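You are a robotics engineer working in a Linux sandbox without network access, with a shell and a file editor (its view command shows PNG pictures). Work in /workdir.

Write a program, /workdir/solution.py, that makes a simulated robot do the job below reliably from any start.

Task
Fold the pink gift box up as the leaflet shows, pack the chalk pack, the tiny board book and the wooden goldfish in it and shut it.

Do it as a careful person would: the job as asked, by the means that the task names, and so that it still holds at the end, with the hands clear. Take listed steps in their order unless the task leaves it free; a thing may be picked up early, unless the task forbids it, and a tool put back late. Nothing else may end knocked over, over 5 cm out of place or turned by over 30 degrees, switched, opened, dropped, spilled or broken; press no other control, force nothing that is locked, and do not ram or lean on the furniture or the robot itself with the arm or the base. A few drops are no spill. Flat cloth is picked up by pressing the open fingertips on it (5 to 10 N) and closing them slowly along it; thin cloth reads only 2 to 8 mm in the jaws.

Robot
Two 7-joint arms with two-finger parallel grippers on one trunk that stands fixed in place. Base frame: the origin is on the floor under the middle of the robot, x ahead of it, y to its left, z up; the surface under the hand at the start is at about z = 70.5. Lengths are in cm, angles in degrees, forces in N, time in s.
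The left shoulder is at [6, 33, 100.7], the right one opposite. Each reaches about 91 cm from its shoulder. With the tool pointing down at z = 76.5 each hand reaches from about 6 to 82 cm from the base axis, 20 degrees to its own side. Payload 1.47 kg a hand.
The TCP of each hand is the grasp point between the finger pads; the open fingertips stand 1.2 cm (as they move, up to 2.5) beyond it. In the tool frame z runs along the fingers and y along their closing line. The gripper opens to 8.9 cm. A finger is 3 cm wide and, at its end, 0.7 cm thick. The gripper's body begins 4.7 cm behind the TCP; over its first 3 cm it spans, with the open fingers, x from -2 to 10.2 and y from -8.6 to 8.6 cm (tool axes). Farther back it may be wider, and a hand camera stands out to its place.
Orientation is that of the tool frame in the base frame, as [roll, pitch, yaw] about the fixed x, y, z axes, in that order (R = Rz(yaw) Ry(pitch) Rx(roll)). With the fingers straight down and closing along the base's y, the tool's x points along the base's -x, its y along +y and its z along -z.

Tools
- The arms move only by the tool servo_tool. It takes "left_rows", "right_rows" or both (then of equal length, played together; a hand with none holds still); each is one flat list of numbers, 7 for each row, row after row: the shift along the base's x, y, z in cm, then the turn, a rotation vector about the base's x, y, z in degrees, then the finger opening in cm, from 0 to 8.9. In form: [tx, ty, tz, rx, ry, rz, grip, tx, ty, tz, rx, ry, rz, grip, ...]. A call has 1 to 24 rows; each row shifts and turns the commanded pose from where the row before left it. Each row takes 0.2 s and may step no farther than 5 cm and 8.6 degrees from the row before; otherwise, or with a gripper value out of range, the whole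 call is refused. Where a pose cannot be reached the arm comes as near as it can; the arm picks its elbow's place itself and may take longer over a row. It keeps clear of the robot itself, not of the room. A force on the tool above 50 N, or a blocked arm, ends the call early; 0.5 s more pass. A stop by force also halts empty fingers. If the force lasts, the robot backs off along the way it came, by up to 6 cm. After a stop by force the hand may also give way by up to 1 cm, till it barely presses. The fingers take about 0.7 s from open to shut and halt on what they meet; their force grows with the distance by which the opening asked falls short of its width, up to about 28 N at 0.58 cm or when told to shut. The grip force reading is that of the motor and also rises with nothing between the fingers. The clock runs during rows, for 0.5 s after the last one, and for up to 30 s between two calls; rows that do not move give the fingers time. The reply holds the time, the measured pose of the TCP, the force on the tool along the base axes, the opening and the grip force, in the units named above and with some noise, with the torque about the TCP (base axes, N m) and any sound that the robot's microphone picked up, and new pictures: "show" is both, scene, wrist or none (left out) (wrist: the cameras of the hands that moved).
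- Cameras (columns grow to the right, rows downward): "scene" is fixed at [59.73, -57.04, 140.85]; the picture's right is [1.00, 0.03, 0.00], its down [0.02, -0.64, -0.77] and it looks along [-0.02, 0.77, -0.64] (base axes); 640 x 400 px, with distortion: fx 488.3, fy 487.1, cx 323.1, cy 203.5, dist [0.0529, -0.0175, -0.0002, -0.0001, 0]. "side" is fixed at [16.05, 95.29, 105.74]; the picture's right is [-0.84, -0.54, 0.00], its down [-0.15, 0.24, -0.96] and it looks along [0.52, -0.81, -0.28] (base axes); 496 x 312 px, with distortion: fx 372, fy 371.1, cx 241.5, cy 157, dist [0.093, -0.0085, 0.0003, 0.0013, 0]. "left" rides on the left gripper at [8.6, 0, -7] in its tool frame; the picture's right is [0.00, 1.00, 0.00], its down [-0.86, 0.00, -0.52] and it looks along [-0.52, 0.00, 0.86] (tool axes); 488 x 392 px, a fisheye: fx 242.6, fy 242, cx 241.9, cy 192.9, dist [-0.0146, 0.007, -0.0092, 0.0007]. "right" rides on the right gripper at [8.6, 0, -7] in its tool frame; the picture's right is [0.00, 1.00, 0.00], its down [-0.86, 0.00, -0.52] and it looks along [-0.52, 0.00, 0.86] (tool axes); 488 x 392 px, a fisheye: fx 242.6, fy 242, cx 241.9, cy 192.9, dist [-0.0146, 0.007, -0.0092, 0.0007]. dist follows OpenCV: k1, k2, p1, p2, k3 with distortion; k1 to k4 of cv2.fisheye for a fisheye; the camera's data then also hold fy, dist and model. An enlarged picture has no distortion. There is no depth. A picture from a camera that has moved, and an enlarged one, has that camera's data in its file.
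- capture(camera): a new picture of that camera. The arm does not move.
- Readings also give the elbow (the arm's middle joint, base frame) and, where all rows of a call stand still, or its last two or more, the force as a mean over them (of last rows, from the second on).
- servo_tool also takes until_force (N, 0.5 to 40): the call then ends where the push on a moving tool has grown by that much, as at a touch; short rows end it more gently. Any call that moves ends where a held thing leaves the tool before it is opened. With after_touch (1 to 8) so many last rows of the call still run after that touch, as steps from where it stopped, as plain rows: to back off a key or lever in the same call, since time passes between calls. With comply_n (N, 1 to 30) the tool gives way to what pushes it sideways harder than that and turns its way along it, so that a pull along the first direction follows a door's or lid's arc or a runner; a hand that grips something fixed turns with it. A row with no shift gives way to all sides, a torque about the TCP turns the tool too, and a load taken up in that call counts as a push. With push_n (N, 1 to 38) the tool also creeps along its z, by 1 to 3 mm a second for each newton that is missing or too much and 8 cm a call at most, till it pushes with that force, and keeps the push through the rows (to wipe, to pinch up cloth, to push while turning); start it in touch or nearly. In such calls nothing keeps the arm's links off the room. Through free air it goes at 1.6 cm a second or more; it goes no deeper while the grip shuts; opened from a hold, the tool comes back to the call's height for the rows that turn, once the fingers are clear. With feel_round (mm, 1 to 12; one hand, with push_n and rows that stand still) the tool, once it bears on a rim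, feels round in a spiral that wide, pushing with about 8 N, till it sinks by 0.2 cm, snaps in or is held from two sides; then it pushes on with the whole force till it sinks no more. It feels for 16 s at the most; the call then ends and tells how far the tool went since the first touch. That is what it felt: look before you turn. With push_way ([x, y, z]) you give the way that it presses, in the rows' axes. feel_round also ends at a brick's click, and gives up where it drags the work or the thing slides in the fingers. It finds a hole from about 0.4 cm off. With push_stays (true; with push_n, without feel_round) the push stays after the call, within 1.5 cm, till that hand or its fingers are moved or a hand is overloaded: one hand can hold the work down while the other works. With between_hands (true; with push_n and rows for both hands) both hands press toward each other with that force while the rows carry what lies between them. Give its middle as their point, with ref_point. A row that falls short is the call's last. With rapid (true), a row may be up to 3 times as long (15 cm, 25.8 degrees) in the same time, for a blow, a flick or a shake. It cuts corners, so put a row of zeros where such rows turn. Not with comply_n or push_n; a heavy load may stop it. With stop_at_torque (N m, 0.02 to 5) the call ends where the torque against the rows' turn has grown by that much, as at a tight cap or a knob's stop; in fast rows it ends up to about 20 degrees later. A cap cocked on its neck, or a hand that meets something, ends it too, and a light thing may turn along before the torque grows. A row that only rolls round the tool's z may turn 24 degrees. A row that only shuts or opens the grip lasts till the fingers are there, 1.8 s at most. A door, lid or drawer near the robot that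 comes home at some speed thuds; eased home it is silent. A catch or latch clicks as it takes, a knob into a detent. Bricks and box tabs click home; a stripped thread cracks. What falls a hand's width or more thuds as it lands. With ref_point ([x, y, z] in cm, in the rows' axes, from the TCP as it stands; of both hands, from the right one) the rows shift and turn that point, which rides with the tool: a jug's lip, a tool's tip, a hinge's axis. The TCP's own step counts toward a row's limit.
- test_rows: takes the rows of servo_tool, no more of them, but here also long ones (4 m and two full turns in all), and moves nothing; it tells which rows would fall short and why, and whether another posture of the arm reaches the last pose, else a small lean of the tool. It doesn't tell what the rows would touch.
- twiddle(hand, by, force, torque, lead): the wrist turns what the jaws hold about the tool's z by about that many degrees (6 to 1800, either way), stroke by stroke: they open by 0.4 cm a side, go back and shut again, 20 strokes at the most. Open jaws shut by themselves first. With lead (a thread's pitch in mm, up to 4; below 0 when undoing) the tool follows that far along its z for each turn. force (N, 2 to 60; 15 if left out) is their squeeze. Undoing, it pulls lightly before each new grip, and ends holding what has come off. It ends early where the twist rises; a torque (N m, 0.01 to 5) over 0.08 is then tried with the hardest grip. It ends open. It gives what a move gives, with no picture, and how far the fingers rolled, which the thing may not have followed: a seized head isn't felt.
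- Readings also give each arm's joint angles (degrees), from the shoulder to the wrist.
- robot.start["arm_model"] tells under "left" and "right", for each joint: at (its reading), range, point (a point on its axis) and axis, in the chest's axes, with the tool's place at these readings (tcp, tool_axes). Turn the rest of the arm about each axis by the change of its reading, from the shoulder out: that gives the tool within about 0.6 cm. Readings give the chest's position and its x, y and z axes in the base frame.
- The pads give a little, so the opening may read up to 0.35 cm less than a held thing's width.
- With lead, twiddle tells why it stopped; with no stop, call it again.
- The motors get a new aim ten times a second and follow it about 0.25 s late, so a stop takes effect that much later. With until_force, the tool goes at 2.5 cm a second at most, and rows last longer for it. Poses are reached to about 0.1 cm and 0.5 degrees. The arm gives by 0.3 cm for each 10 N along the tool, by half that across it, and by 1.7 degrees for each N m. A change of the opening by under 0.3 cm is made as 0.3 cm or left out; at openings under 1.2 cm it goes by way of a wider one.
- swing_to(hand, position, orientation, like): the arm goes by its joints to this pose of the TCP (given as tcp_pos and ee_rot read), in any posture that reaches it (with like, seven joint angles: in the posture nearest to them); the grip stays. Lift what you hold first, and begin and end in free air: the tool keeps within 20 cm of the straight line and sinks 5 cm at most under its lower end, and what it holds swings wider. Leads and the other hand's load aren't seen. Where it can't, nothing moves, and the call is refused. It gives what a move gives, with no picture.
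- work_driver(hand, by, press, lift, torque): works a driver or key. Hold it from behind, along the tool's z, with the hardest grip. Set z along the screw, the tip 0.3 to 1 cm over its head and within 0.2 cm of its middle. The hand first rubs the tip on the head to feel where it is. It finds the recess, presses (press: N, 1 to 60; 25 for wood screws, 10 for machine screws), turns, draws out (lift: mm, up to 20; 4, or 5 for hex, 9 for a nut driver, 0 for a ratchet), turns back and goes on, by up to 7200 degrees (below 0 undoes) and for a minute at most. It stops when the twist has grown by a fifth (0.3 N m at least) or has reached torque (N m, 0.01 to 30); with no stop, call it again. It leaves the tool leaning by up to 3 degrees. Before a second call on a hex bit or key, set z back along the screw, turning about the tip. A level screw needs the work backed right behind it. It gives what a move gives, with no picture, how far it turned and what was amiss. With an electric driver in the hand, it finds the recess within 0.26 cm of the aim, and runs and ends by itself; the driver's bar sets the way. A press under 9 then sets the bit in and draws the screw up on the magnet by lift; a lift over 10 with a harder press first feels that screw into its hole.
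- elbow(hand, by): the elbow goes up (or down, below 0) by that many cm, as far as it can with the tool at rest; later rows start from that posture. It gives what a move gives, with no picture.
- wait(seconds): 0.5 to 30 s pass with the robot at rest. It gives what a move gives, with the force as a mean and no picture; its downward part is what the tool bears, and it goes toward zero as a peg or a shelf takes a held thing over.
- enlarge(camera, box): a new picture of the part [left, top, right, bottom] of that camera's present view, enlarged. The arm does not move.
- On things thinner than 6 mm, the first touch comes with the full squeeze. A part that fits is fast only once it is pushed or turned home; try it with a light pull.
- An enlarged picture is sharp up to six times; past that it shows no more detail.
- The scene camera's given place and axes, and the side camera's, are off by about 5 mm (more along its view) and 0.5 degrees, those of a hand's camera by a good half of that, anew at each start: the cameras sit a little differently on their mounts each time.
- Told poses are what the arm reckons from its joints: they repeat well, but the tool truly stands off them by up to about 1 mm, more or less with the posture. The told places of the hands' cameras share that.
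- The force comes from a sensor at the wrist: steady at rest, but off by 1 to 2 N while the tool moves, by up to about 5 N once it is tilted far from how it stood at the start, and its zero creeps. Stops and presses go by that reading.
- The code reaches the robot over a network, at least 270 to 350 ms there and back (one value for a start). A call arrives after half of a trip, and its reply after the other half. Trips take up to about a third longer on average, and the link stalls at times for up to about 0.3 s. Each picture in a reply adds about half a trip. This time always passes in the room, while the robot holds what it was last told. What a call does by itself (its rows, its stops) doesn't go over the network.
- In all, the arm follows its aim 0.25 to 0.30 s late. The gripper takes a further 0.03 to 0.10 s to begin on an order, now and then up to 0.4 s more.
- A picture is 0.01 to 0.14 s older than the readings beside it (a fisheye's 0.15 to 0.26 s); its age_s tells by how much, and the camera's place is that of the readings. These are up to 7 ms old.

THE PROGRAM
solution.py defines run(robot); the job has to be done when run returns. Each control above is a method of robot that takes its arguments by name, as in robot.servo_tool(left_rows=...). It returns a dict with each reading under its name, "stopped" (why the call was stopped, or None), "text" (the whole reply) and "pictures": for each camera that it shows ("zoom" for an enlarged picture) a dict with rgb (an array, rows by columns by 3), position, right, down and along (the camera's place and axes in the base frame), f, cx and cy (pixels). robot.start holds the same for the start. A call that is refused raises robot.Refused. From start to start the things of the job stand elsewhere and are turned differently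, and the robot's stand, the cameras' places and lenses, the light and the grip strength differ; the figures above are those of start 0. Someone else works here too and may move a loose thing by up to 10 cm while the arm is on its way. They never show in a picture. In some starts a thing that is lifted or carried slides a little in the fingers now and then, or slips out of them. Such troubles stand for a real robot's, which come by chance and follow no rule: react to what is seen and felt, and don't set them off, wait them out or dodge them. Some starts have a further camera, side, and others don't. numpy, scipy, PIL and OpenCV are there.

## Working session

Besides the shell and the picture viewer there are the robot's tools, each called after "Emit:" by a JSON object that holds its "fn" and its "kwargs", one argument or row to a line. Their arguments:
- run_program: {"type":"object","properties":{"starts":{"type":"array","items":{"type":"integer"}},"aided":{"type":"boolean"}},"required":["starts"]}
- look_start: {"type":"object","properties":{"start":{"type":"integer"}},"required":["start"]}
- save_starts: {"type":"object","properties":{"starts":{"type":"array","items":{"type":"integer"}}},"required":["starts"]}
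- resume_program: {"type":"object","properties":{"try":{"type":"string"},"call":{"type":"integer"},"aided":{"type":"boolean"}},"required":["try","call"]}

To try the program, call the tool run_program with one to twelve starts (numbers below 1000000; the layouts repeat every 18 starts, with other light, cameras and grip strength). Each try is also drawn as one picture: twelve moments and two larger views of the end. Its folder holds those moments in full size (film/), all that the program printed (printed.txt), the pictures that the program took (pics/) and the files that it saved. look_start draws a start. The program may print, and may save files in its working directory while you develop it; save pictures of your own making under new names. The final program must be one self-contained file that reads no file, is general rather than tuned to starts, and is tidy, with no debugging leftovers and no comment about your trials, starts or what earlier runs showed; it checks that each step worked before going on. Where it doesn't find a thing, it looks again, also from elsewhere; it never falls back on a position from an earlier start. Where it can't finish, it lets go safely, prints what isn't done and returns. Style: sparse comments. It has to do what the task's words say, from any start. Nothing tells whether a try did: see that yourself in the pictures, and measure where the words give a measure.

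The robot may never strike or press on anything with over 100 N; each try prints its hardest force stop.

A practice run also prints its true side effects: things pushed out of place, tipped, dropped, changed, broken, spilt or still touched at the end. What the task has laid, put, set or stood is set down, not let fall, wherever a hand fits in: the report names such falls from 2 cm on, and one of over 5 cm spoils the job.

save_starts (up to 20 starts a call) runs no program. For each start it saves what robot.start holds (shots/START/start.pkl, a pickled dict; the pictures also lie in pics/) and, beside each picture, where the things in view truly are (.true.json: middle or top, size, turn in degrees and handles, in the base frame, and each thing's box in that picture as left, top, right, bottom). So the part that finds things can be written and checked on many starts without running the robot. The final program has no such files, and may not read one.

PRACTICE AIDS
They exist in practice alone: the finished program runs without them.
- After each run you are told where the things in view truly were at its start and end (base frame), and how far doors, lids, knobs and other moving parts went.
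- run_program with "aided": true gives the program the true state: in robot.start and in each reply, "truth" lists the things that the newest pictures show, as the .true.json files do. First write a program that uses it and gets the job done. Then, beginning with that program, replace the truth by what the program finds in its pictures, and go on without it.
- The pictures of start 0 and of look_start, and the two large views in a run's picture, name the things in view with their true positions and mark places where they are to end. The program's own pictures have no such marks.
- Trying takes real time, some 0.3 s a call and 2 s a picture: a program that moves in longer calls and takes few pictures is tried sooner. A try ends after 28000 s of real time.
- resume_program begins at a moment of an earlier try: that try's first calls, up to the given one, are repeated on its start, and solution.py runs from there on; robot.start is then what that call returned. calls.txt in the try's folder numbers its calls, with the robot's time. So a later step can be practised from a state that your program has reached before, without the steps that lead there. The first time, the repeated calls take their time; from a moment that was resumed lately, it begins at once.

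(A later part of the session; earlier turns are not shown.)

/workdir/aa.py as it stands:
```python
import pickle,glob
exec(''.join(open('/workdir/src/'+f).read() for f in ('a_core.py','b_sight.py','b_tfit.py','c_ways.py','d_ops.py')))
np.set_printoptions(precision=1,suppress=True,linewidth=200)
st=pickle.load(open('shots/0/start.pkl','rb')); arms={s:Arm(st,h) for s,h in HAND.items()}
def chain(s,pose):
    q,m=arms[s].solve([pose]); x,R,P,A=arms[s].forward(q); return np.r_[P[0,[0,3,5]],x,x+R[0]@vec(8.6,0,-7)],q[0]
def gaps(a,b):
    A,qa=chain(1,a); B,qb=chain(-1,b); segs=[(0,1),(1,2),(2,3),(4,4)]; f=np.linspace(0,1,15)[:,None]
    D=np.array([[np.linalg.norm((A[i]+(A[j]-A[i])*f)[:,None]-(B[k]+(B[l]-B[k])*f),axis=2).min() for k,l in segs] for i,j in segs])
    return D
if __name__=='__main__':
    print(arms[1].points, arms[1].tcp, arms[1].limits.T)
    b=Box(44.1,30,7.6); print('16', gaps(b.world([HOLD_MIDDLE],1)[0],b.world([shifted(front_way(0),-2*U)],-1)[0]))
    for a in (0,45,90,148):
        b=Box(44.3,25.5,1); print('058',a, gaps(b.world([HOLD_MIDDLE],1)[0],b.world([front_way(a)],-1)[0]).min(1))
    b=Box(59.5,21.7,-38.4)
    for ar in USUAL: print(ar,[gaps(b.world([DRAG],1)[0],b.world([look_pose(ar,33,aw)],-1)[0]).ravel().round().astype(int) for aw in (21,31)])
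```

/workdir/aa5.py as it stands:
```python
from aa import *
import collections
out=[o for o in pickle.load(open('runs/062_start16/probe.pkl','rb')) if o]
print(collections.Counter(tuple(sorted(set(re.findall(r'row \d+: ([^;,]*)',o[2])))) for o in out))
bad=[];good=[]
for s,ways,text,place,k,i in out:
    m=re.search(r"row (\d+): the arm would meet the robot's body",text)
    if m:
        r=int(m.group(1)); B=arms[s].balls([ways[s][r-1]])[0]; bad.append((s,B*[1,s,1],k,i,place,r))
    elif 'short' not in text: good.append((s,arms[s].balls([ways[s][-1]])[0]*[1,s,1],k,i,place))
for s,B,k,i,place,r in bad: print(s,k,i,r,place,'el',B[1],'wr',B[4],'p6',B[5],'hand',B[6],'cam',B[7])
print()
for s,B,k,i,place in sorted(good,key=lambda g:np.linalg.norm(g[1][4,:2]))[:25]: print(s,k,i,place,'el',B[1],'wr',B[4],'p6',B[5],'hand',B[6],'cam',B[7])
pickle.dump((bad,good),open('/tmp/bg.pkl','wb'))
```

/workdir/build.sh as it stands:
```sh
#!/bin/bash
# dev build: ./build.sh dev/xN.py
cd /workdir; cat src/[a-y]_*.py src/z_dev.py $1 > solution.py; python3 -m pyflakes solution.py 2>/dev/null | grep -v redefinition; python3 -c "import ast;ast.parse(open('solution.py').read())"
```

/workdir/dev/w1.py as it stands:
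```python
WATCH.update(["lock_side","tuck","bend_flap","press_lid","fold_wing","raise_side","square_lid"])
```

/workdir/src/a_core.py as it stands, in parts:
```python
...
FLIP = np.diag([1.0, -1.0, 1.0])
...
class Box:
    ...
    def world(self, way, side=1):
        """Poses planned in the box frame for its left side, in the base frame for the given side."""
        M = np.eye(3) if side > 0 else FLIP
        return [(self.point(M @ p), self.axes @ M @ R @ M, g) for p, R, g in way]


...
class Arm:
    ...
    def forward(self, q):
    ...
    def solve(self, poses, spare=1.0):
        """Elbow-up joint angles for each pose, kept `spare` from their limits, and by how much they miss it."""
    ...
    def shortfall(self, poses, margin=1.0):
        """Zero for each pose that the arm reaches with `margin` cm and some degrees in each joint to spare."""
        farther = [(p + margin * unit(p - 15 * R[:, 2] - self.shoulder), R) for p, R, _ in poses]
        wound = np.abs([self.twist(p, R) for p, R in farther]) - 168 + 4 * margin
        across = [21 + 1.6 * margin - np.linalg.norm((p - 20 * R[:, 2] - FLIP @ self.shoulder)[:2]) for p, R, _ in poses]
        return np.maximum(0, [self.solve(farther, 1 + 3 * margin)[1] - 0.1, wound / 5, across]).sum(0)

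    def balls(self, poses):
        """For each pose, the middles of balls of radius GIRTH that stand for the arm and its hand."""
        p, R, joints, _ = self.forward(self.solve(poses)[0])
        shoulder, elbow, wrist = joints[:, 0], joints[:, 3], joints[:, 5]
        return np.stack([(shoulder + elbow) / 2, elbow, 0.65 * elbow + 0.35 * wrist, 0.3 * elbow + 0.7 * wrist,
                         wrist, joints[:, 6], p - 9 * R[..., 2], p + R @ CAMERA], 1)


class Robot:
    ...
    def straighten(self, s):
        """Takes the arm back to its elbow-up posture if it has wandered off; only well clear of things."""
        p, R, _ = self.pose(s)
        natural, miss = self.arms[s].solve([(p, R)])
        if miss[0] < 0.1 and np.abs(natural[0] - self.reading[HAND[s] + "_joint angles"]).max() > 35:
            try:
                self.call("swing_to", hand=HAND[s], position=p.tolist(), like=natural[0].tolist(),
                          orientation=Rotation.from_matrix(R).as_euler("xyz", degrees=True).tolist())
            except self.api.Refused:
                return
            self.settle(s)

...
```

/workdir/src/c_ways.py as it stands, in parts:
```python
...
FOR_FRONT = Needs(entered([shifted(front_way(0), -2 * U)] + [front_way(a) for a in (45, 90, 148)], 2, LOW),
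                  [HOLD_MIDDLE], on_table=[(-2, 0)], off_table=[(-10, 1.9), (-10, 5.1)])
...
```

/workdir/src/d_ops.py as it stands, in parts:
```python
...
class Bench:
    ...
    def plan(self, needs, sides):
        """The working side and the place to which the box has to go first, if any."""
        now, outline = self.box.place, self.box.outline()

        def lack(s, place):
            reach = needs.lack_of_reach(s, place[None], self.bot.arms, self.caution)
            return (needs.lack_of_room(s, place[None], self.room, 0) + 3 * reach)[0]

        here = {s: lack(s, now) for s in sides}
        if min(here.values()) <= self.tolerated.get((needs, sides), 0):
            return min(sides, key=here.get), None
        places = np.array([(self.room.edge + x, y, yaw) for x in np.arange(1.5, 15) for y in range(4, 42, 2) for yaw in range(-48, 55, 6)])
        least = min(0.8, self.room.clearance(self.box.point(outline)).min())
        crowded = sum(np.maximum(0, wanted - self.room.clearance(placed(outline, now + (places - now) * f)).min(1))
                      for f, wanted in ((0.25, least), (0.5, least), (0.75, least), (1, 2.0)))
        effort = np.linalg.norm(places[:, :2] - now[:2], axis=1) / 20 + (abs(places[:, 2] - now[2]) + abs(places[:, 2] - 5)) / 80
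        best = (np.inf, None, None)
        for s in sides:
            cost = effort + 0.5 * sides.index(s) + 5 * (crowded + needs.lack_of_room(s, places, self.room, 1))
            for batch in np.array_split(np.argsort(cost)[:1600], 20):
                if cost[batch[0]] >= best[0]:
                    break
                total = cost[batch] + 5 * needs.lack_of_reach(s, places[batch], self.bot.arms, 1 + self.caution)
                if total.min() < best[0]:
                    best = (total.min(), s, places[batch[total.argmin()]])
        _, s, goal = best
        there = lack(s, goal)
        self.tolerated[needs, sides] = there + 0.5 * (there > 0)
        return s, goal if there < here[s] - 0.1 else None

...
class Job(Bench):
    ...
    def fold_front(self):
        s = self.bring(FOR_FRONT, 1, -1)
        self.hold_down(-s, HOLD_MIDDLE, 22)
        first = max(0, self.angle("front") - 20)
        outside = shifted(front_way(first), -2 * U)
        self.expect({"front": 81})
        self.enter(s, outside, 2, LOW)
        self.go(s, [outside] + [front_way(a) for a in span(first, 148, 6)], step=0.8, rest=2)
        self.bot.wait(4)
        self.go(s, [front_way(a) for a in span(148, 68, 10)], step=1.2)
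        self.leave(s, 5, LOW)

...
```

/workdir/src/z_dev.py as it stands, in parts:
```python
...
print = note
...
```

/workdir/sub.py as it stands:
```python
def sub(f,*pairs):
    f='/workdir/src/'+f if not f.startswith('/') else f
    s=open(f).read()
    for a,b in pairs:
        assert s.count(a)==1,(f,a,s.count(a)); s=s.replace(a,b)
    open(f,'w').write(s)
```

```bash
cd /workdir; cat > t3.py <<'E'
from sub import sub
sub('a_core.py',
('''        across = [21 + 1.6 * margin - np.linalg.norm((p - 20 * R[:, 2] - FLIP @ self.shoulder)[:2]) for p, R, _ in poses]
        return np.maximum(0, [self.solve(farther, 1 + 3 * margin)[1] - 0.1, wound / 5, across]).sum(0)''',
'''        across = [21 + 1.6 * margin - np.linalg.norm((p - 20 * R[:, 2] - FLIP @ self.shoulder)[:2]) for p, R, _ in poses]
        q, miss = self.solve(farther, 1 + 3 * margin)
        folded = 19.7 + 1.4 * margin - np.linalg.norm(self.forward(q)[2][:, 5] - self.shoulder, axis=1)
        return np.maximum(0, [miss - 0.1, wound / 5, across, folded]).sum(0)'''),
(".max() > 35:",".max() > 55:"))
sub('d_ops.py',
('''        return s, goal if there < here[s] - 0.1 else None''',
'''        arrived = np.abs((goal - now) / (0.7, 0.7, 3)).max() < 1
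        return s, goal if there < here[s] - 0.1 and not arrived else None'''))
E
python3 t3.py; for n in 2 4 16 0 7; do python3 dry.py $n > /tmp/d$n.txt 2>&1 & done; wait; cat /tmp/d{2,4,16,0,7}.txt; nproc
```

```text
== 2 [50. 26.  5.] edge 35
plan FOR_FRONT -1 [41.5 20.  12. ] lack [0.] [0.] 1.2s
  plan FOR_BACK 1 [41.5 24.  12. ] lack [0.] [0.] 0.6s
  plan FOR_SIDE 1 [46.5 24.   6. ] lack [0.] [0.] 0.5s
  plan FOR_SIDE -1 [46.5 30.   6. ] lack [0.] [0.] 0.6s
  plan FOR_PACKING -1 [42.5 26.   6. ] lack [0.] [0.] 0.4s
END n 228 t 930

== 4 [55. 25. 15.] edge 35
plan FOR_FRONT -1 [40.5 22.  18. ] lack [0.] [0.] 1.4s
  plan FOR_BACK 1 [40.5 24.  18. ] lack [0.] [0.] 0.7s
  plan FOR_EARS -1 [42.5 24.   6. ] lack [0.] [0.] 0.6s
  plan FOR_SIDE 1 [46.5 24.   6. ] lack [0.] [0.] 0.6s
  plan FOR_SIDE -1 [46.5 30.   6. ] lack [0.] [0.] 0.6s
  plan FOR_PACKING -1 [42.5 26.   6. ] lack [0.] [0.] 0.4s
END n 233 t 944

== 16 [46. 30. 10.] edge 35
plan FOR_FRONT -1 [41.5 20.  12. ] lack [0.] [0.] 1.2s
  plan FOR_EARS 1 [42.5 20.   6. ] lack [0.] [0.] 0.6s
  plan FOR_SIDE 1 [47.5 20.   6. ] lack [0.] [0.] 0.5s
  plan FOR_SIDE -1 [48.5 24.   6. ] lack [0.] [0.] 0.6s
  plan FOR_SHUTTING 1 [45.5 22.  -6. ] lack [0.] [0.] 0.7s
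END n 220 t 907

== 0 [57. 29. 20.] edge 40.5
plan FOR_FRONT 1 [ 46.  40. -18.] lack [0.] [0.] 0.9s
  plan FOR_BACK 1 [45. 40. -6.] lack [0.] [0.] 0.6s
  plan FOR_EARS -1 [48. 36. -6.] lack [0.] [0.] 0.5s
  plan FOR_EARS 1 [48. 34. 12.] lack [0.] [0.] 0.7s
  plan FOR_SIDE -1 [ 48.  32. -12.] lack [0.] [0.] 0.5s
  plan FOR_PACKING -1 [48. 22.  0.] lack [0.] [0.] 0.7s
  plan FOR_SHUTTING -1 [49. 22. 12.] lack [0.] [0.] 1.4s
END n 232 t 947

== 7 [ 60.  22. -38.] edge 40.5
plan FOR_FRONT 1 [48. 14. 18.] lack [0.] [0.] 0.8s
  plan FOR_BACK 1 [48. 18. 18.] lack [0.] [0.] 0.6s
  plan FOR_EARS -1 [48. 20.  6.] lack [0.] [0.] 0.5s
  plan FOR_SIDE -1 [48. 24.  6.] lack [0.] [0.] 0.5s
  plan FOR_SHUTTING 1 [ 49.  22. -12.] lack [0.] [0.] 0.8s
END n 227 t 922

2
```

```bash
cd /workdir; python3 aa5.py | cut -c1-200; cat > t3.py <<'E'
from aa import *
for x in (47.5,48.5,49.5):
    print('x',x)
    for y in range(14,42,4):
        print('  y',y,' '.join('%4.1f'%np.linalg.norm(arms[1].balls(Box(x,y,p).world(FOR_FRONT.work,1))[:,4]-arms[1].shoulder,axis=1).min() for p in range(-24,25,12)))
print(arms[1].balls(Box(49,26,6).world(FOR_FRONT.work,1))[:,4])
E
python3 t3.py; grep -h "plan FOR_FRONT" runs/05[7-9]*/log.txt runs/06*/log.txt
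```

```text
Counter({(): 671, ("the arm would meet the robot's body",): 18, ('the arm would meet the other arm',): 4, ('joint 2',): 4, ('joint 4 at its end (1 is at the shoulder)',): 2, ('the arm is stretched',):
1 3 2 22 [40.4 17.4 17.5] el [ -4.2  27.1 128.1] wr [15.9 22.5 99.7] p6 [23.1 16.4 91.6] hand [25.7 17.  86.3] cam [24.1 25.4 84.2]
1 0 2 22 [42.4 10.1  9.8] el [ -0.9  23.9 128.2] wr [18.7 18.4 99.6] p6 [25.  11.4 91.6] hand [27.7 11.6 86.3] cam [27.2 20.2 84.2]
1 1 1 22 [45.5 20.5 21.8] el [ -1.6  26.2 128.7] wr [ 19.8  23.4 100.9] p6 [27.4 17.9 92.9] hand [29.9 18.6 87.6] cam [27.7 26.9 85.5]
1 3 2 22 [44.6 22.  11. ] el [  1.6  21.8 128. ] wr [20.8 29.8 99.6] p6 [27.2 23.  91.6] hand [29.9 23.2 86.3] cam [29.2 31.8 84.1]
1 4 1 22 [ 38.3  28.  -24.5] el [  2.3  10.6 119.9] wr [ 19.7  34.9 101.6] p6 [24.1 40.3 91.4] hand [26.1 39.1 85.9] cam [30.1 46.5 83.5]
1 4 1 22 [41.3 40.5  5.7] el [ -2.8  35.4 129.1] wr [ 19.6  35.4 102. ] p6 [23.1 42.9 92.9] hand [25.8 43.  87.6] cam [25.7 51.5 85.4]
1 5 1 22 [38.2  9.8  2.5] el [ -4.5  31.1 128.5] wr [ 14.8  21.  101. ] p6 [20.1 13.3 92.9] hand [22.8 13.2 87.6] cam [23.4 21.7 85.5]
1 0 2 22 [45.8 15.2 17.1] el [  1.   22.8 128.2] wr [21.3 20.4 99.6] p6 [28.4 14.3 91.6] hand [31.  14.9 86.3] cam [29.4 23.3 84.1]
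1 3 2 22 [47.8 17.3  7.5] el [  4.6  21.4 128.1] wr [24.5 26.5 99.6] p6 [30.5 19.3 91.6] hand [33.2 19.4 86.3] cam [33.  28.  84.1]
1 0 1 21 [38.  23.2 34.7] el [-11.7  36.2 124.4] wr [ 12.7  21.3 104.1] p6 [21.1 17.3 96.1] hand [23.4 18.4 90.6] cam [19.5 26.  88.4]
1 1 2 22 [47.1 17.2 14.5] el [  2.7  22.5 128.4] wr [22.8 23.5 99.6] p6 [29.6 17.1 91.6] hand [32.3 17.5 86.3] cam [31.1 26.  84.1]
1 1 3 24 [38.3 17.6 23.8] el [  5.1  26.8 129.8] wr [21.  22.1 98.9] p6 [27.1 16.5 89.7] hand [28.5 17.1 83.9] cam [25.5 25.2 82. ]
1 4 0 24 [39.7 18.1 27.7] el [-11.1  31.8 125. ] wr [ 12.9  16.6 104.5] p6 [21.4 12.4 96.5] hand [24.  13.8 91.3] cam [20.9 21.9 89.6]
1 1 1 22 [42.6 37.9  5.3] el [ -0.9  46.4 126.4] wr [ 19.9  32.8 101.5] p6 [24.4 40.5 92.9] hand [27.  40.5 87.6] cam [27.1 49.  85.4]
1 1 1 22 [43.2 15.9 23.6] el [ -3.8  25.7 127.9] wr [ 17.4  17.9 101. ] p6 [25.1 12.6 92.9] hand [27.7 13.5 87.6] cam [25.2 21.7 85.5]
1 4 2 22 [46.8 19.2 23.2] el [  1.5  22.5 128.2] wr [21.9 21.7 99.6] p6 [29.6 16.4 91.6] hand [32.2 17.3 86.3] cam [29.7 25.5 84.2]
1 3 1 22 [40.1 11.7 13.4] el [ -4.8  28.4 128.1] wr [ 15.1  18.2 101. ] p6 [21.7 11.7 92.9] hand [24.4 12.1 87.6] cam [23.4 20.6 85.5]
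1 3 2 21 [ 38.4  28.1 -19.4] el [ -2.4  11.1 119. ] wr [ 19.5  33.9 103.8] p6 [25.2 39.2 94.2] hand [27.1 38.1 88.7] cam [30.4 45.9 86.1]

-1 7 7 [ 38.1  21.3 -23.4] el [-10.   15.1 118.4] wr [12.   9.8 91.5] p6 [14.  -1.8 87.9] hand [17.1 -5.  83.9] cam [24.3 -0.2 82.6]
1 2 0 [38.1 11.1 24.6] el [-11.2  29.  124.7] wr [ 11.3  11.1 104.5] p6 [19.5  6.5 96.5] hand [22.2  7.7 91.3] cam [19.5 16.  89.6]
-1 4 1 [40.1 15.3 -3.2] el [ -2.3  11.3 119.3] wr [15.1 -5.6 93.9] p6 [ 21.1 -12.8  85.9] hand [ 24.  -12.7  80.7] cam [24.6 -4.  79. ]
-1 11 4 [ 43.7  17.9 -34.5] el [  8.3  17.1 125.8] wr [ 12.6 -10.5 104.6] p6 [ 17.8 -12.6  93.5] hand [ 21.3 -10.1  89.5] cam [27.4 -6.  94.4]
-1 11 4 [ 42.7  23.2 -13.3] el [  9.1  20.7 127.6] wr [ 15.9  -4.5 104.1] p6 [20.4 -8.9 93.5] hand [24.7 -7.9 89.5] cam [31.8 -6.2 94.4]
-1 1 2 [38.7 12.   7.3] el [ -1.   12.  120.7] wr [16.9  1.9 92.2] p6 [21.4 -6.3 84.2] hand [24.4 -6.7 79. ] cam [26.5  1.7 77.3]
-1 7 7 [ 45.3  34.8 -15.8] el [  9.6  11.  120.5] wr [17.3 -1.9 88.8] p6 [ 24.  -12.2  87.9] hand [ 26.6 -15.8  83.9] cam [ 34.5 -12.   82.6]
-1 11 4 [ 45.9  13.3 -19.2] el [  8.9  25.3 129.3] wr [ 17.6   2.3 104.4] p6 [22.3 -1.4 93.5] hand [26.4  0.  89.5] cam [33.3  2.5 94.4]
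-1 4 1 [39.8 15.2 10.4] el [  0.2  12.6 121.6] wr [17.8  0.1 93.9] p6 [21.9 -8.4 85.9] hand [24.8 -8.9 80.7] cam [27.4 -0.6 79. ]
-1 11 4 [ 48.5  13.  -29.7] el [  9.7  21.8 128. ] wr [ 18.   -2.9 104.4] p6 [23.1 -5.6 93.5] hand [26.9 -3.4 89.5] cam [33.3  0.2 94.4]
-1 8 7 [ 39.4  24.8 -28.6] el [ -0.   13.3 122.2] wr [17.6  5.2 93. ] p6 [22.3 -5.4 88.6] hand [25.3 -7.6 84. ] cam [33.  -3.2 84.2]
-1 3 2 [38.5 16.  15.3] el [  0.9  11.3 120.5] wr [18.8  0.9 92.2] p6 [22.2 -7.9 84.2] hand [25.  -8.7 79. ] cam [28.3 -0.6 77.3]
-1 2 0 [38.6 12.3 16.1] el [  1.9  24.4 128.9] wr [ 18.2   5.1 104.5] p6 [21.4 -3.7 96.5] hand [24.3 -4.6 91.3] cam [27.6  3.4 89.6]
-1 2 0 [43.1 15.6 -3.3] el [  0.5  16.6 124.9] wr [ 18.1  -6.  104.5] p6 [ 24.1 -13.2  96.5] hand [ 27.  -13.   91.3] cam [27.6 -4.4 89.6]
-1 2 1 [41.7 16.9  7.4] el [  1.4  11.5 120.8] wr [18.9 -2.8 93.9] p6 [ 23.4 -11.   85.9] hand [ 26.4 -11.4  80.7] cam [28.5 -3.  79. ]
-1 7 6 [ 49.2  38.6 -20.2] el [  5.4  12.3 122.1] wr [18.7 -4.7 94.3] p6 [ 25.2 -15.1  93.3] hand [ 28.1 -18.5  89.3] cam [ 35.6 -14.1  88. ]
1 1 0 [39.   8.6 10.7] el [ -7.6  32.1 127.2] wr [ 13.   14.9 104.5] p6 [19.9  8.5 96.5] hand [22.8  9.1 91.3] cam [22.2 17.7 89.6]
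-1 5 0 [41.8 20.9 -1.2] el [  1.1  14.5 123.5] wr [ 17.1 -10.4 104.5] p6 [ 22.8 -17.8  96.5] hand [ 25.8 -17.8  91.3] cam [26.6 -9.2 89.6]
-1 6 18 [ 38.   41.4 -28.6] el [  9.4  15.5 124.6] wr [19.8 -4.2 97.5] p6 [ 24.6 -15.3  94.9] hand [ 26.4 -18.7  90.3] cam [ 24.3 -26.8  92.9]
-1 11 4 [44.7 26.  -5.3] el [ 10.7  20.7 127.4] wr [ 20.5  -3.4 103.8] p6 [24.6 -8.7 93.5] hand [29.  -8.3 89.5] cam [36.3 -7.7 94.4]
-1 4 1 [42.2 18.  12.3] el [  3.   11.5 121.1] wr [20.7 -2.  93.9] p6 [ 24.5 -10.5  85.9] hand [ 27.4 -11.2  80.7] cam [30.2 -3.  79. ]
-1 7 12 [ 38.   20.7 -10.7] el [  7.7  29.7 130.2] wr [ 19.3   8.3 104.9] p6 [27.7  5.  96.5] hand [28.2  2.  91.3] cam [27.   8.4 85.3]
-1 7 8 [ 44.4  21.6 -14.9] el [ 16.3  11.7 118.7] wr [19.7  7.3 84.1] p6 [26.5 -3.  83.2] hand [29.  -6.6 79.2] cam [36.9 -2.9 77.9]
-1 2 1 [45.9  9.5 -1.3] el [  2.2  11.9 121.3] wr [21.2  1.  93.9] p6 [26.9 -6.4 85.9] hand [29.9 -6.3 80.7] cam [30.7  2.3 79. ]
-1 11 4 [43.4 19.7 -1.2] el [  9.7  25.8 129.4] wr [ 21.1   4.2 104.1] p6 [24.6 -1.1 93.5] hand [29.  -1.  89.5] cam [36.3 -0.9 94.4]
x 47.5
  y 14 15.4 15.8 19.0 20.5 24.2
  y 18 15.4 13.9 16.0 18.2 21.1
  y 22 16.1 13.9 13.9 16.4 18.6
  y 26 17.2 13.9 13.9 13.9 16.6
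  y 30 18.6 13.9 13.9 13.9 15.2
  y 34 20.5 16.1 13.9 13.9 13.9
  y 38 22.8 18.4 13.9 13.9 13.9
x 48.5
  y 14 16.4 16.8 19.9 21.3 24.8
  y 18 16.6 14.2 17.1 19.0 21.9
  y 22 17.5 13.9 14.2 17.4 19.4
  y 26 18.4 13.9 13.9 15.0 17.4
  y 30 19.7 15.2 13.9 13.9 16.3
  y 34 21.4 17.3 13.9 13.9 14.7
  y 38 23.6 19.4 14.9 13.9 13.9
x 49.5
  y 14 17.5 17.7 20.8 22.0 25.5
  y 18 17.9 15.2 18.3 19.8 22.6
  y 22 18.6 14.3 15.3 18.3 20.2
  y 26 19.6 14.8 13.9 16.2 18.3
  y 30 20.7 16.4 13.9 14.2 17.2
  y 34 22.4 18.5 13.9 13.9 15.9
  y 38 24.4 20.5 16.0 13.9 14.9
[[ 19.7  32.3 103.3]
 [ 18.   28.   91.4]
 [ 19.1  28.5  89.8]
 [ 30.   33.5  98.8]
 [ 37.5  31.8 102. ]
 [ 40.9  32.9 100.3]]
  plan FOR_FRONT -1 [43.25 26.    0.  ] lack [0.] [0.] 0.5s
  plan FOR_FRONT 1 [48.5 32.  12. ] lack [0.] [0.] 0.5s
  plan FOR_FRONT -1 [43.75 30.    6.  ] lack [0.] [0.] 0.9s
  plan FOR_FRONT 1 [53.75 24.    0.  ] lack [0.] [0.] 0.6s
  plan FOR_FRONT 1 [53.75 24.    6.  ] lack [0.] [0.] 0.6s
  plan FOR_FRONT 1 [48.5 22.  -6. ] lack [0.] [0.] 0.4s
  plan FOR_FRONT 1 [48.5 22.  -6. ] lack [0.] [0.] 0.5s
  plan FOR_FRONT 1 [48.5 22.  -6. ] lack [0.] [0.] 0.5s
  plan FOR_FRONT 1 [48.5 22.  -6. ] lack [0.] [0.] 0.6s
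  plan FOR_FRONT 1 [48.75 32.    6.  ] lack [0.] [0.] 0.4s
  plan FOR_FRONT 1 [53.75 18.    6.  ] lack [0.] [0.] 0.4s
  plan FOR_FRONT 1 [43.75 22.   24.  ] lack [0.] [0.] 0.9s
  plan FOR_FRONT 1 [43.75 20.   24.  ] lack [0.] [0.] 0.5s
  plan FOR_FRONT 1 [43.75 20.   24.  ] lack [0.] [0.] 0.7s
  plan FOR_FRONT 1 [43.75 20.   24.  ] lack [0.] [0.] 0.7s
  plan FOR_FRONT 1 [43.75 20.   24.  ] lack [0.] [0.] 0.5s
  plan FOR_FRONT 1 [43.75 20.   24.  ] lack [0.] [0.] 0.7s
  plan FOR_FRONT 1 [43.75 20.   24.  ] lack [0.] [0.] 0.8s
  plan FOR_FRONT 1 [43.75 20.   24.  ] lack [0.] [0.] 0.7s
  plan FOR_FRONT 1 [43.75 20.   24.  ] lack [0.] [0.] 0.6s
  plan FOR_FRONT 1 [43.75 20.   24.  ] lack [0.] [0.] 0.7s
  plan FOR_FRONT 1 [48.5 22.  -6. ] lack [0.] [0.] 0.4s
```

```bash
cd /workdir; sed -i 's/s = self.bring(FOR_FRONT, 1, -1)/s = self.bring(FOR_FRONT, -1, 1)/' src/d_ops.py; (python3 dry.py 0 1 3 5 6 7 8 9 > /tmp/da.txt 2>&1 &  python3 dry.py 10 11 12 13 14 15 17 > /tmp/db.txt 2>&1 ; wait); cat /tmp/da.txt /tmp/db.txt | sed 's/lack \[0.\] \[0.\]//; s/plan FOR_//; s/[0-9.]*s$//' | tr -s ' ' | tr '\n' ' ' | sed 's/==/\n==/g'
```

```text
== 0 [57. 29. 20.] edge 40.5 FRONT -1 [44. 30. 30.]   BACK 1 [44. 36. 6.]   EARS -1 [48. 36. -6.]   EARS 1 [48. 34. 12.]   SIDE -1 [ 48. 32. -12.]   PACKING -1 [48. 22. 0.]   SHUTTING -1 [49. 22. 12.]  END n 232 t 948  
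== 1 [55. 16. 45.] edge 40.5 FRONT -1 [48. 16. 6.]   BACK 1 [48. 22. 6.]   SIDE -1 [48. 26. 6.]   PACKING -1 [48. 22. 6.]   SHUTTING 1 [ 49. 22. -12.]  END n 224 t 917  
== 3 [62. 22. -5.] edge 45 FRONT -1 [52.5 24. 0. ]   BACK 1 [48.5 30. 0. ]   EARS -1 [52.5 28. -6. ]   EARS 1 [52.5 28. 12. ]   SIDE -1 [52.5 34. 6. ]   PACKING -1 [52.5 18. 6. ]   SHUTTING -1 [53.5 12. 12. ]  END n 232 t 955  
== 5 [63. 33. 9.] edge 50 FRONT 1 [54.5 32. -6. ]   BACK 1 [51.5 26. 12. ]   EARS -1 [ 57.5 26. -12. ] lack [1.3] [0.]   EARS 1 [55.5 32. 18. ] lack [1.2] [0.]   SQUARING 1 [57.5 34. 6. ]   SIDE -1 [57.5 30. -6. ]   PACKING -1 [57.5 20. 24. ]   WING -1 [57.5 22. -6. ]   WING 1 [56.5 20. 12. ]   SHUTTING 1 [ 58.5 28. -36. ] lack [2.2] [0.]  END n 245 t 987  
== 6 [ 58. 26. -22.] edge 45 FRONT -1 [52.5 26. -6. ]   BACK 1 [48.5 26. 0. ]   EARS -1 [ 52.5 30. -12. ]   EARS 1 [52.5 28. 12. ]   SIDE -1 [52.5 28. -6. ]   PACKING -1 [51.5 20. 0. ]   WING 1 [52.5 18. 6. ]   SHUTTING -1 [53.5 14. 12. ]  END n 231 t 936  
== 7 [ 60. 22. -38.] edge 40.5 FRONT -1 [48. 20. 0.]   SIDE -1 [48. 20. -6.]   WING 1 [48. 20. 6.]  END n 215 t 892  
== 8 [ 57. 32. -16.] edge 40.5 FRONT -1 [46. 28. 18.]   BACK 1 [44. 28. 6.]   EARS -1 [47. 32. 0.]   EARS 1 [48. 32. 12.]   SIDE -1 [48. 32. 0.]   PACKING -1 [48. 22. 0.]   SHUTTING -1 [49. 22. 12.]  END n 230 t 944  
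== 9 [ 57. 28. -25.] edge 40.5 FRONT -1 [47. 26. 12.]   BACK 1 [47. 30. 12.]   EARS -1 [47. 30. 0.]   SIDE -1 [48. 30. -6.]   PACKING -1 [48. 22. 0.]   SHUTTING 1 [ 49. 22. -12.]  END n 225 t 920  
== 10 [62. 17. 18.] edge 45 FRONT -1 [52.5 16. 6. ]   BACK 1 [48.5 18. 6. ]   EARS -1 [51.5 18. 0. ]   WING 1 [52.5 18. 6. ]   SHUTTING 1 [ 54.5 16. -18. ]  END n 222 t 914  
== 11 [60. 20. -2.] edge 45 FRONT -1 [52.5 22. 0. ]   BACK 1 [48.5 28. 0. ]   EARS -1 [52.5 28. -6. ]   EARS 1 [52.5 28. 12. ]   SIDE -1 [52.5 32. 6. ]   PACKING -1 [52.5 18. 6. ]   SHUTTING -1 [53.5 12. 12. ]  END n 230 t 938  
== 12 [60. 20. 11.] edge 40.5 FRONT -1 [48. 22. 6.]   BACK 1 [48. 26. 6.]   SIDE -1 [48. 30. 6.]   PACKING -1 [48. 22. 6.]   SHUTTING 1 [ 49. 22. -12.]  END n 225 t 922  
== 13 [ 56. 25. -36.] edge 40.5 FRONT -1 [48. 24. 6.]   BACK 1 [48. 30. 6.]   EARS -1 [48. 30. 0.]   EARS 1 [48. 28. 6.]   SIDE -1 [48. 34. 6.]   PACKING -1 [48. 22. 6.]   SHUTTING 1 [ 49. 22. -12.]  END n 228 t 932  
== 14 [58. 35. 2.] edge 40.5 FRONT 1 [ 46. 40. -18.]   BACK 1 [45. 40. -6.]   EARS -1 [48. 36. -6.]   EARS 1 [48. 34. 12.]   SIDE -1 [48. 34. -6.]   PACKING -1 [48. 22. 0.]   SHUTTING -1 [49. 22. 12.]  END n 232 t 945  
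== 15 [55. 17. 22.] edge 40.5 FRONT -1 [48. 18. 6.]   SIDE -1 [48. 24. 6.]   SHUTTING 1 [ 49. 22. -12.]  END n 214 t 889  
== 17 [ 61. 19. -11.] edge 45 FRONT -1 [52.5 20. -6. ]   BACK 1 [48.5 22. 0. ]   EARS -1 [51.5 22. 0. ]   EARS 1 [52.5 22. 6. ]   WING -1 [52.5 22. 0. ]   WING 1 [52.5 22. 12. ]   SHUTTING 1 [ 55.5 22. -24. ]  END n 230 t 936  
```

```bash
cd /workdir; ./build.sh dev/w1.py
```

```text
(no output)
```

Emit:
{"fn": "run_program", "kwargs": {
  "starts": [0,7,16,10],
  "aided": true
}}

```text
start 0: the program ran to its end; ended at 640 s after 219 calls; force stops 0; side effects: gift box front is still touched; picture: runs/063_start0/film.png
truly, at the start (base frame, cm): pink gift box middle [57.1, 28.6, 70.6], turned -70.0 degrees; chalk pack middle [59.8, -0.3, 71.9], turned -95.0 degrees; pink gift box inside top [57.4, 28.8, 70.8], turned -70.0 degrees; tiny board book middle [55.2, -11.1, 71.9], turned -78.0 degrees; wooden goldfish middle [50.9, 0.1, 71.9], turned -82.0 degrees; wooden play tray middle [55.2, -6.6, 71.2], turned -90.0 degrees; pink gift box left front ear middle [45.7, 36.0, 70.6], turned to -0.0 degrees (shut 90.0, open 0.0); pink gift box left outer wall middle [53.0, 39.6, 70.6], turned to -0.0 degrees (shut 90.0, open 0.0); pink gift box front wall middle [49.3, 25.8, 70.6], turned to 0.0 degrees (shut 90.0, open 0.0); pink gift box left wall top middle [51.9, 42.7, 70.6], turned to 0.0 degrees (shut 90.0, open 0.0); pink gift box left inner wall middle [50.8, 45.7, 70.6], turned to 0.0 degrees (shut 90.0, open 0.0); pink gift box left back ear middle [61.0, 41.6, 70.6], turned to 0.0 degrees (shut 90.0, open 0.0); pink gift box back wall middle [64.9, 31.5, 70.6], turned to -0.0 degrees (shut 90.0, open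 0.0); pink gift box right front ear middle [53.2, 15.6, 70.6], turned to -0.0 degrees (shut 90.0, open 0.0); pink gift box right inner wall middle [63.3, 11.6, 70.6], turned to 0.0 degrees (shut 90.0, open 0.0); pink gift box right outer wall middle [61.1, 17.6, 70.6], turned to -0.0 degrees (shut 90.0, open 0.0)
truly, at the end (base frame, cm): pink gift box middle [48.6, 35.9, 70.6], turned -72.0 degrees; chalk pack middle [59.8, -0.3, 71.9], turned -95.0 degrees; pink gift box inside top [49.0, 36.0, 70.8], turned -72.0 degrees; tiny board book middle [55.2, -11.1, 71.9], turned -78.0 degrees; wooden goldfish middle [50.9, 0.1, 71.9], turned -82.0 degrees; pink gift box right front ear middle [48.4, 26.8, 73.4], turned to 86.9 degrees (shut 90.0, open 0.0); pink gift box front wall middle [43.5, 34.3, 73.5], turned to 89.7 degrees (shut 90.0, open 0.0); pink gift box right back ear middle [54.6, 28.5, 73.7], turned to 80.9 degrees (shut 90.0, open 0.0); pink gift box right outer wall middle [52.2, 24.7, 70.7], turned to 0.8 degrees (shut 90.0, open 0.0); pink gift box right wall top middle [53.2, 21.6, 70.7], turned to 0.1 degrees (shut 90.0, open 0.0); pink gift box back wall middle [54.2, 37.7, 73.5], turned to 81.7 degrees (shut 90.0, open 0.0); pink gift box left front ear middle [43.1, 43.2, 73.4], turned to 86.4 degrees (shut 90.0, open 0.0); pink gift box right lid wing middle [58.2, 28.7, 81.7], turned to 0.0 degrees (shut 90.0, open 0.0); pink gift box lid middle [55.2, 38.0, 81.6], turned to 1.1 degrees (shut 90.0, open 0.0); pink gift box right inner wall middle [54.2, 18.6, 70.8], turned to 0.0 degrees (shut 90.0, open 0.0); pink gift box left inner wall middle [45.5, 45.4, 76.9], turned to 58.9 degrees (shut 90.0, open 0.0)
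truly, parts that move: pink gift box left front ear turns from 90 (shut) to 0 (open) degrees: -0 at the start, -6.8 to 134.2 on the way, 86.4 at the end; pink gift box left outer wall turns from 90 (shut) to 0 (open) degrees: -0 at the start, -0 to 90.5 on the way, 52.6 at the end; pink gift box front wall turns from 90 (shut) to 0 (open) degrees: 0 at the start, 0 to 138.1 on the way, 89.7 at the end; pink gift box left wall top turns from 90 (shut) to 0 (open) degrees: 0 at the start, 0 to 83.9 on the way, 36.1 at the end; pink gift box left inner wall turns from 90 (shut) to 0 (open) degrees: 0 at the start, 0 to 98.7 on the way, 58.9 at the end; pink gift box left back ear turns from 90 (shut) to 0 (open) degrees: 0 at the start, -0.9 to 126.4 on the way, 92.5 at the end; pink gift box back wall turns from 90 (shut) to 0 (open) degrees: -0 at the start, -0 to 140.1 on the way, 81.7 at the end; pink gift box right front ear turns from 90 (shut) to 0 (open) degrees: -0 at the start, -6.8 to 89.4 on the way, 86.9 at the end

start 7: the program ran to its end; ended at 702 s after 264 calls; force stops 0; side effects: gift box front is still touched; picture: runs/063_start7/film.png
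truly, at the start (base frame, cm): pink gift box middle [59.5, 21.7, 70.6], turned -128.0 degrees; chalk pack middle [61.4, -17.4, 71.9], turned -93.0 degrees; pink gift box inside top [59.8, 21.4, 70.8], turned -128.0 degrees; tiny board book middle [57.1, -28.3, 71.9], turned -76.0 degrees; wooden goldfish middle [52.5, -17.3, 71.9], turned -80.0 degrees; wooden play tray middle [56.9, -23.8, 71.2], turned -88.0 degrees; blue cylinder block middle [80.8, -24.3, 72.4], turned -73.0 degrees; blue stacking ring middle [78.5, -12.0, 71.4], turned -90.0 degrees; pink gift box right front ear middle [46.3, 18.3, 70.6], turned to -0.0 degrees (shut 90.0, open 0.0); pink gift box right wall top middle [50.2, 9.9, 70.6], turned to 0.0 degrees (shut 90.0, open 0.0); pink gift box right outer wall middle [52.2, 12.5, 70.6], turned to -0.0 degrees (shut 90.0, open 0.0); red cube block middle [83.0, -19.0, 72.1], turned -90.0 degrees; pink gift box right inner wall middle [48.2, 7.5, 70.6], turned to 0.0 degrees (shut 90.0, open 0.0); yellow triangle block middle [83.5, -29.3, 72.4], turned -56.0 degrees; green hexagon block middle [80.8, -34.9, 72.4], turned -39.0 degrees; pink gift box right lid wing middle [66.3, 3.7, 70.6], turned to 0.0 degrees (shut 90.0, open 0.0)
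truly, at the end (base frame, cm): pink gift box middle [47.7, 23.3, 70.7], turned -90.0 degrees; chalk pack middle [61.4, -17.4, 71.9], turned -93.0 degrees; pink gift box inside top [48.1, 23.3, 70.8], turned -90.0 degrees; tiny board book middle [57.1, -28.3, 71.9], turned -76.0 degrees; wooden goldfish middle [52.5, -17.3, 71.9], turned -80.0 degrees; pink gift box right front ear middle [44.6, 14.7, 73.4], turned to 86.4 degrees (shut 90.0, open 0.0); pink gift box front wall middle [42.2, 23.3, 73.5], turned to 89.8 degrees (shut 90.0, open 0.0); pink gift box right outer wall middle [47.6, 11.5, 70.7], turned to 0.8 degrees (shut 90.0, open 0.0); pink gift box right back ear middle [51.3, 14.6, 73.9], turned to 85.8 degrees (shut 90.0, open 0.0); pink gift box right wall top middle [47.6, 8.3, 70.7], turned to 0.1 degrees (shut 90.0, open 0.0); pink gift box back wall middle [53.7, 23.3, 73.5], turned to 77.6 degrees (shut 90.0, open 0.0); pink gift box left front ear middle [44.6, 31.9, 73.4], turned to 87.7 degrees (shut 90.0, open 0.0); pink gift box right inner wall middle [47.6, 5.1, 70.8], turned to 0.0 degrees (shut 90.0, open 0.0); pink gift box lid middle [54.6, 23.3, 81.6], turned to 9.1 degrees (shut 90.0, open 0.0); pink gift box right lid wing middle [54.5, 13.4, 81.6], turned to 1.3 degrees (shut 90.0, open 0.0); pink gift box left inner wall middle [47.7, 33.1, 77.4], turned to 40.5 degrees (shut 90.0, open 0.0)
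truly, parts that move: pink gift box right front ear turns from 90 (shut) to 0 (open) degrees: -0 at the start, -6.2 to 108.5 on the way, 86.4 at the end; pink gift box right wall top turns from 90 (shut) to 0 (open) degrees: 0 at the start, 0 to 0.2 on the way, 0.1 at the end; pink gift box right outer wall turns from 90 (shut) to 0 (open) degrees: -0 at the start, -0 to 3.4 on the way, 0.8 at the end; pink gift box right inner wall turns from 90 (shut) to 0 (open) degrees: 0 at the start, 0 to 0 on the way, 0 at the end; pink gift box right lid wing turns from 90 (shut) to 0 (open) degrees: 0 at the start, 0 to 1.5 on the way, 1.3 at the end; pink gift box front wall turns from 90 (shut) to 0 (open) degrees: 0 at the start, 0 to 137.8 on the way, 89.8 at the end; pink gift box left front ear turns from 90 (shut) to 0 (open) degrees: -0 at the start, -6.2 to 149.8 on the way, 87.7 at the end; pink gift box left outer wall turns from 90 (shut) to 0 (open) degrees: -0 at the start, -0 to 90.4 on the way, 56.3 at the end

start 16: the program ran to its end; ended at 328 s after 101 calls; force stops 0; side effects: none; picture: runs/063_start16/film.png
truly, at the start (base frame, cm): pink gift box middle [46.2, 30.3, 70.6], turned -80.0 degrees; chalk pack middle [47.8, -29.0, 71.9], turned 82.0 degrees; pink gift box inside top [46.6, 30.4, 70.8], turned -80.0 degrees; tiny board book middle [53.0, -18.6, 71.9], turned 99.0 degrees; wooden goldfish middle [56.7, -29.9, 71.9], turned 95.0 degrees; wooden play tray middle [52.8, -23.1, 71.2], turned 87.0 degrees; pink gift box right outer wall middle [48.4, 18.8, 70.6], turned to -0.0 degrees (shut 90.0, open 0.0); pink gift box back wall middle [54.4, 31.8, 70.6], turned to -0.0 degrees (shut 90.0, open 0.0);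 glockenspiel mallet middle [66.2, -37.0, 71.3], turned -90.0 degrees; green hexagon block middle [75.8, -19.9, 72.4], turned -39.0 degrees; pink gift box right back ear middle [56.2, 21.1, 70.6], turned to 0.0 degrees (shut 90.0, open 0.0); pink gift box right wall top middle [49.0, 15.6, 70.6], turned to 0.0 degrees (shut 90.0, open 0.0); pink gift box front wall middle [38.1, 28.8, 70.6], turned to 0.0 degrees (shut 90.0, open 0.0); pink gift box right front ear middle [40.2, 18.1, 70.6], turned to -0.0 degrees (shut 90.0, open 0.0); toy glockenspiel middle [75.0, -37.0, 71.8], turned -90.0 degrees; pink gift box right inner wall middle [49.5, 12.4, 70.6], turned to 0.0 degrees (shut 90.0, open 0.0)
truly, at the end (base frame, cm): pink gift box middle [43.7, 24.0, 70.6], turned -102.0 degrees; chalk pack middle [47.8, -29.0, 71.9], turned 82.0 degrees; pink gift box inside top [44.0, 23.9, 70.8], turned -102.0 degrees; tiny board book middle [53.0, -18.6, 71.9], turned 99.0 degrees; wooden goldfish middle [56.7, -29.9, 71.9], turned 95.0 degrees; pink gift box tuck flap middle [51.5, 22.4, 89.1], turned to 1.3 degrees (shut 90.0, open 0.0); pink gift box right lid wing middle [49.1, 12.8, 81.4], turned to 0.0 degrees (shut 90.0, open 0.0); pink gift box left lid wing middle [53.2, 32.0, 81.4], turned to 0.1 degrees (shut 90.0, open 0.0); pink gift box lid middle [51.2, 22.4, 81.3], turned to 18.1 degrees (shut 90.0, open 0.0); pink gift box right front ear middle [38.4, 16.2, 73.7], turned to 84.0 degrees (shut 90.0, open 0.0); pink gift box left front ear middle [40.2, 35.9, 73.4], turned to -1.2 degrees (shut 90.0, open 0.0); pink gift box right back ear middle [45.9, 14.6, 74.1], turned to 84.2 degrees (shut 90.0, open 0.0); pink gift box front wall middle [38.0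, 25.2, 73.5], turned to 81.5 degrees (shut 90.0, open 0.0); pink gift box right wall top middle [40.5, 9.4, 70.7], turned to 0.0 degrees (shut 90.0, open 0.0); pink gift box right inner wall middle [39.9, 6.3, 70.7], turned to 0.2 degrees (shut 90.0, open 0.0); pink gift box right outer wall middle [41.2, 12.5, 70.7], turned to 0.1 degrees (shut 90.0, open 0.0)
truly, parts that move: pink gift box right outer wall turns from 90 (shut) to 0 (open) degrees: -0 at the start, -0 to 0.2 on the way, 0.1 at the end; pink gift box back wall turns from 90 (shut) to 0 (open) degrees: -0 at the start, -0 to 142.6 on the way, 69.2 at the end; pink gift box right back ear turns from 90 (shut) to 0 (open) degrees: 0 at the start, -13.6 to 152.3 on the way, 84.2 at the end; pink gift box right wall top turns from 90 (shut) to 0 (open) degrees: 0 at the start, -0.2 to 0 on the way, 0 at the end; pink gift box front wall turns from 90 (shut) to 0 (open) degrees: 0 at the start, 0 to 139.6 on the way, 81.5 at the end; pink gift box right front ear turns from 90 (shut) to 0 (open) degrees: -0 at the start, -9.9 to 92.2 on the way, 84 at the end; pink gift box right inner wall turns from 90 (shut) to 0 (open) degrees: 0 at the start, 0 to 0.2 on the way, 0.2 at the end; pink gift box left back ear turns from 90 (shut) to 0 (open) degrees: 0 at the start, -0.8 to 0.1 on the way, -0.8 at the end

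start 10: the program ran to its end; ended at 624 s after 215 calls; force stops 0; side effects: gift box front is still touched; picture: runs/063_start10/film.png
truly, at the start (base frame, cm): pink gift box middle [61.6, 17.0, 70.6], turned -72.0 degrees; chalk pack middle [59.1, -30.6, 71.9], turned 88.0 degrees; pink gift box inside top [62.0, 17.2, 70.8], turned -72.0 degrees; tiny board book middle [63.0, -19.6, 71.9], turned 105.0 degrees; wooden goldfish middle [68.0, -30.5, 71.9], turned 101.0 degrees; pink gift box front wall middle [53.8, 14.5, 70.6], turned to 0.0 degrees (shut 90.0, open 0.0); pink gift box left front ear middle [50.5, 24.8, 70.6], turned to -0.0 degrees (shut 90.0, open 0.0); pink gift box right front ear middle [57.2, 4.2, 70.6], turned to -0.0 degrees (shut 90.0, open 0.0); wooden play tray middle [63.3, -24.1, 71.2], turned 93.0 degrees; pink gift box left outer wall middle [58.0, 28.2, 70.6], turned to -0.0 degrees (shut 90.0, open 0.0); pink gift box left wall top middle [57.0, 31.3, 70.6], turned to 0.0 degrees (shut 90.0, open 0.0); pink gift box left inner wall middle [56.0, 34.3, 70.6], turned to 0.0 degrees (shut 90.0, open 0.0); pink gift box right outer wall middle [65.3, 5.9, 70.6], turned to -0.0 degrees (shut 90.0, open 0.0); pink gift box right wall top middle [66.3, 2.8, 70.6], turned to 0.0 degrees (shut 90.0, open 0.0); pink gift box back wall middle [69.5, 19.6, 70.6], turned to -0.0 degrees (shut 90.0, open 0.0); pink gift box left back ear middle [66.0, 29.9, 70.6], turned to 0.0 degrees (shut 90.0, open 0.0)
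truly, at the end (base frame, cm): pink gift box middle [53.9, 17.6, 70.7], turned -85.0 degrees; chalk pack middle [59.1, -30.6, 71.9], turned 88.0 degrees; pink gift box inside top [54.3, 17.7, 70.8], turned -85.0 degrees; tiny board book middle [63.0, -19.6, 71.9], turned 105.0 degrees; wooden goldfish middle [68.0, -30.5, 71.9], turned 101.0 degrees; pink gift box right front ear middle [51.6, 8.7, 73.4], turned to 86.2 degrees (shut 90.0, open 0.0); pink gift box front wall middle [48.5, 17.1, 73.5], turned to 89.7 degrees (shut 90.0, open 0.0); pink gift box right back ear middle [58.1, 9.3, 73.7], turned to 85.3 degrees (shut 90.0, open 0.0); pink gift box right outer wall middle [55.0, 5.9, 70.7], turned to 0.8 degrees (shut 90.0, open 0.0); pink gift box back wall middle [59.6, 18.2, 73.5], turned to 82.5 degrees (shut 90.0, open 0.0); pink gift box right wall top middle [55.3, 2.7, 70.7], turned to 0.4 degrees (shut 90.0, open 0.0); pink gift box left front ear middle [50.0, 26.0, 73.4], turned to 86.2 degrees (shut 90.0, open 0.0); pink gift box lid middle [60.5, 18.3, 81.6], turned to 2.0 degrees (shut 90.0, open 0.0); pink gift box right lid wing middle [61.4, 8.5, 81.7], turned to 1.1 degrees (shut 90.0, open 0.0); pink gift box right inner wall middle [55.6, -0.4, 70.8], turned to -0.0 degrees (shut 90.0, open 0.0); pink gift box left inner wall middle [52.9, 27.4, 77.2], turned to 46.7 degrees (shut 90.0, open 0.0)
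truly, parts that move: pink gift box front wall turns from 90 (shut) to 0 (open) degrees: 0 at the start, 0 to 138.7 on the way, 89.7 at the end; pink gift box left front ear turns from 90 (shut) to 0 (open) degrees: -0 at the start, -8 to 144.5 on the way, 86.2 at the end; pink gift box right front ear turns from 90 (shut) to 0 (open) degrees: -0 at the start, -8 to 92 on the way, 86.2 at the end; pink gift box left outer wall turns from 90 (shut) to 0 (open) degrees: -0 at the start, -0 to 90.4 on the way, 58.9 at the end; pink gift box left wall top turns from 90 (shut) to 0 (open) degrees: 0 at the start, 0 to 88.6 on the way, 43 at the end; pink gift box left inner wall turns from 90 (shut) to 0 (open) degrees: 0 at the start, 0 to 86 on the way, 46.7 at the end; pink gift box right outer wall turns from 90 (shut) to 0 (open) degrees: -0 at the start, -0 to 3.7 on the way, 0.8 at the end; pink gift box right wall top turns from 90 (shut) to 0 (open) degrees: 0 at the start, 0 to 0.5 on the way, 0.4 at the end
```

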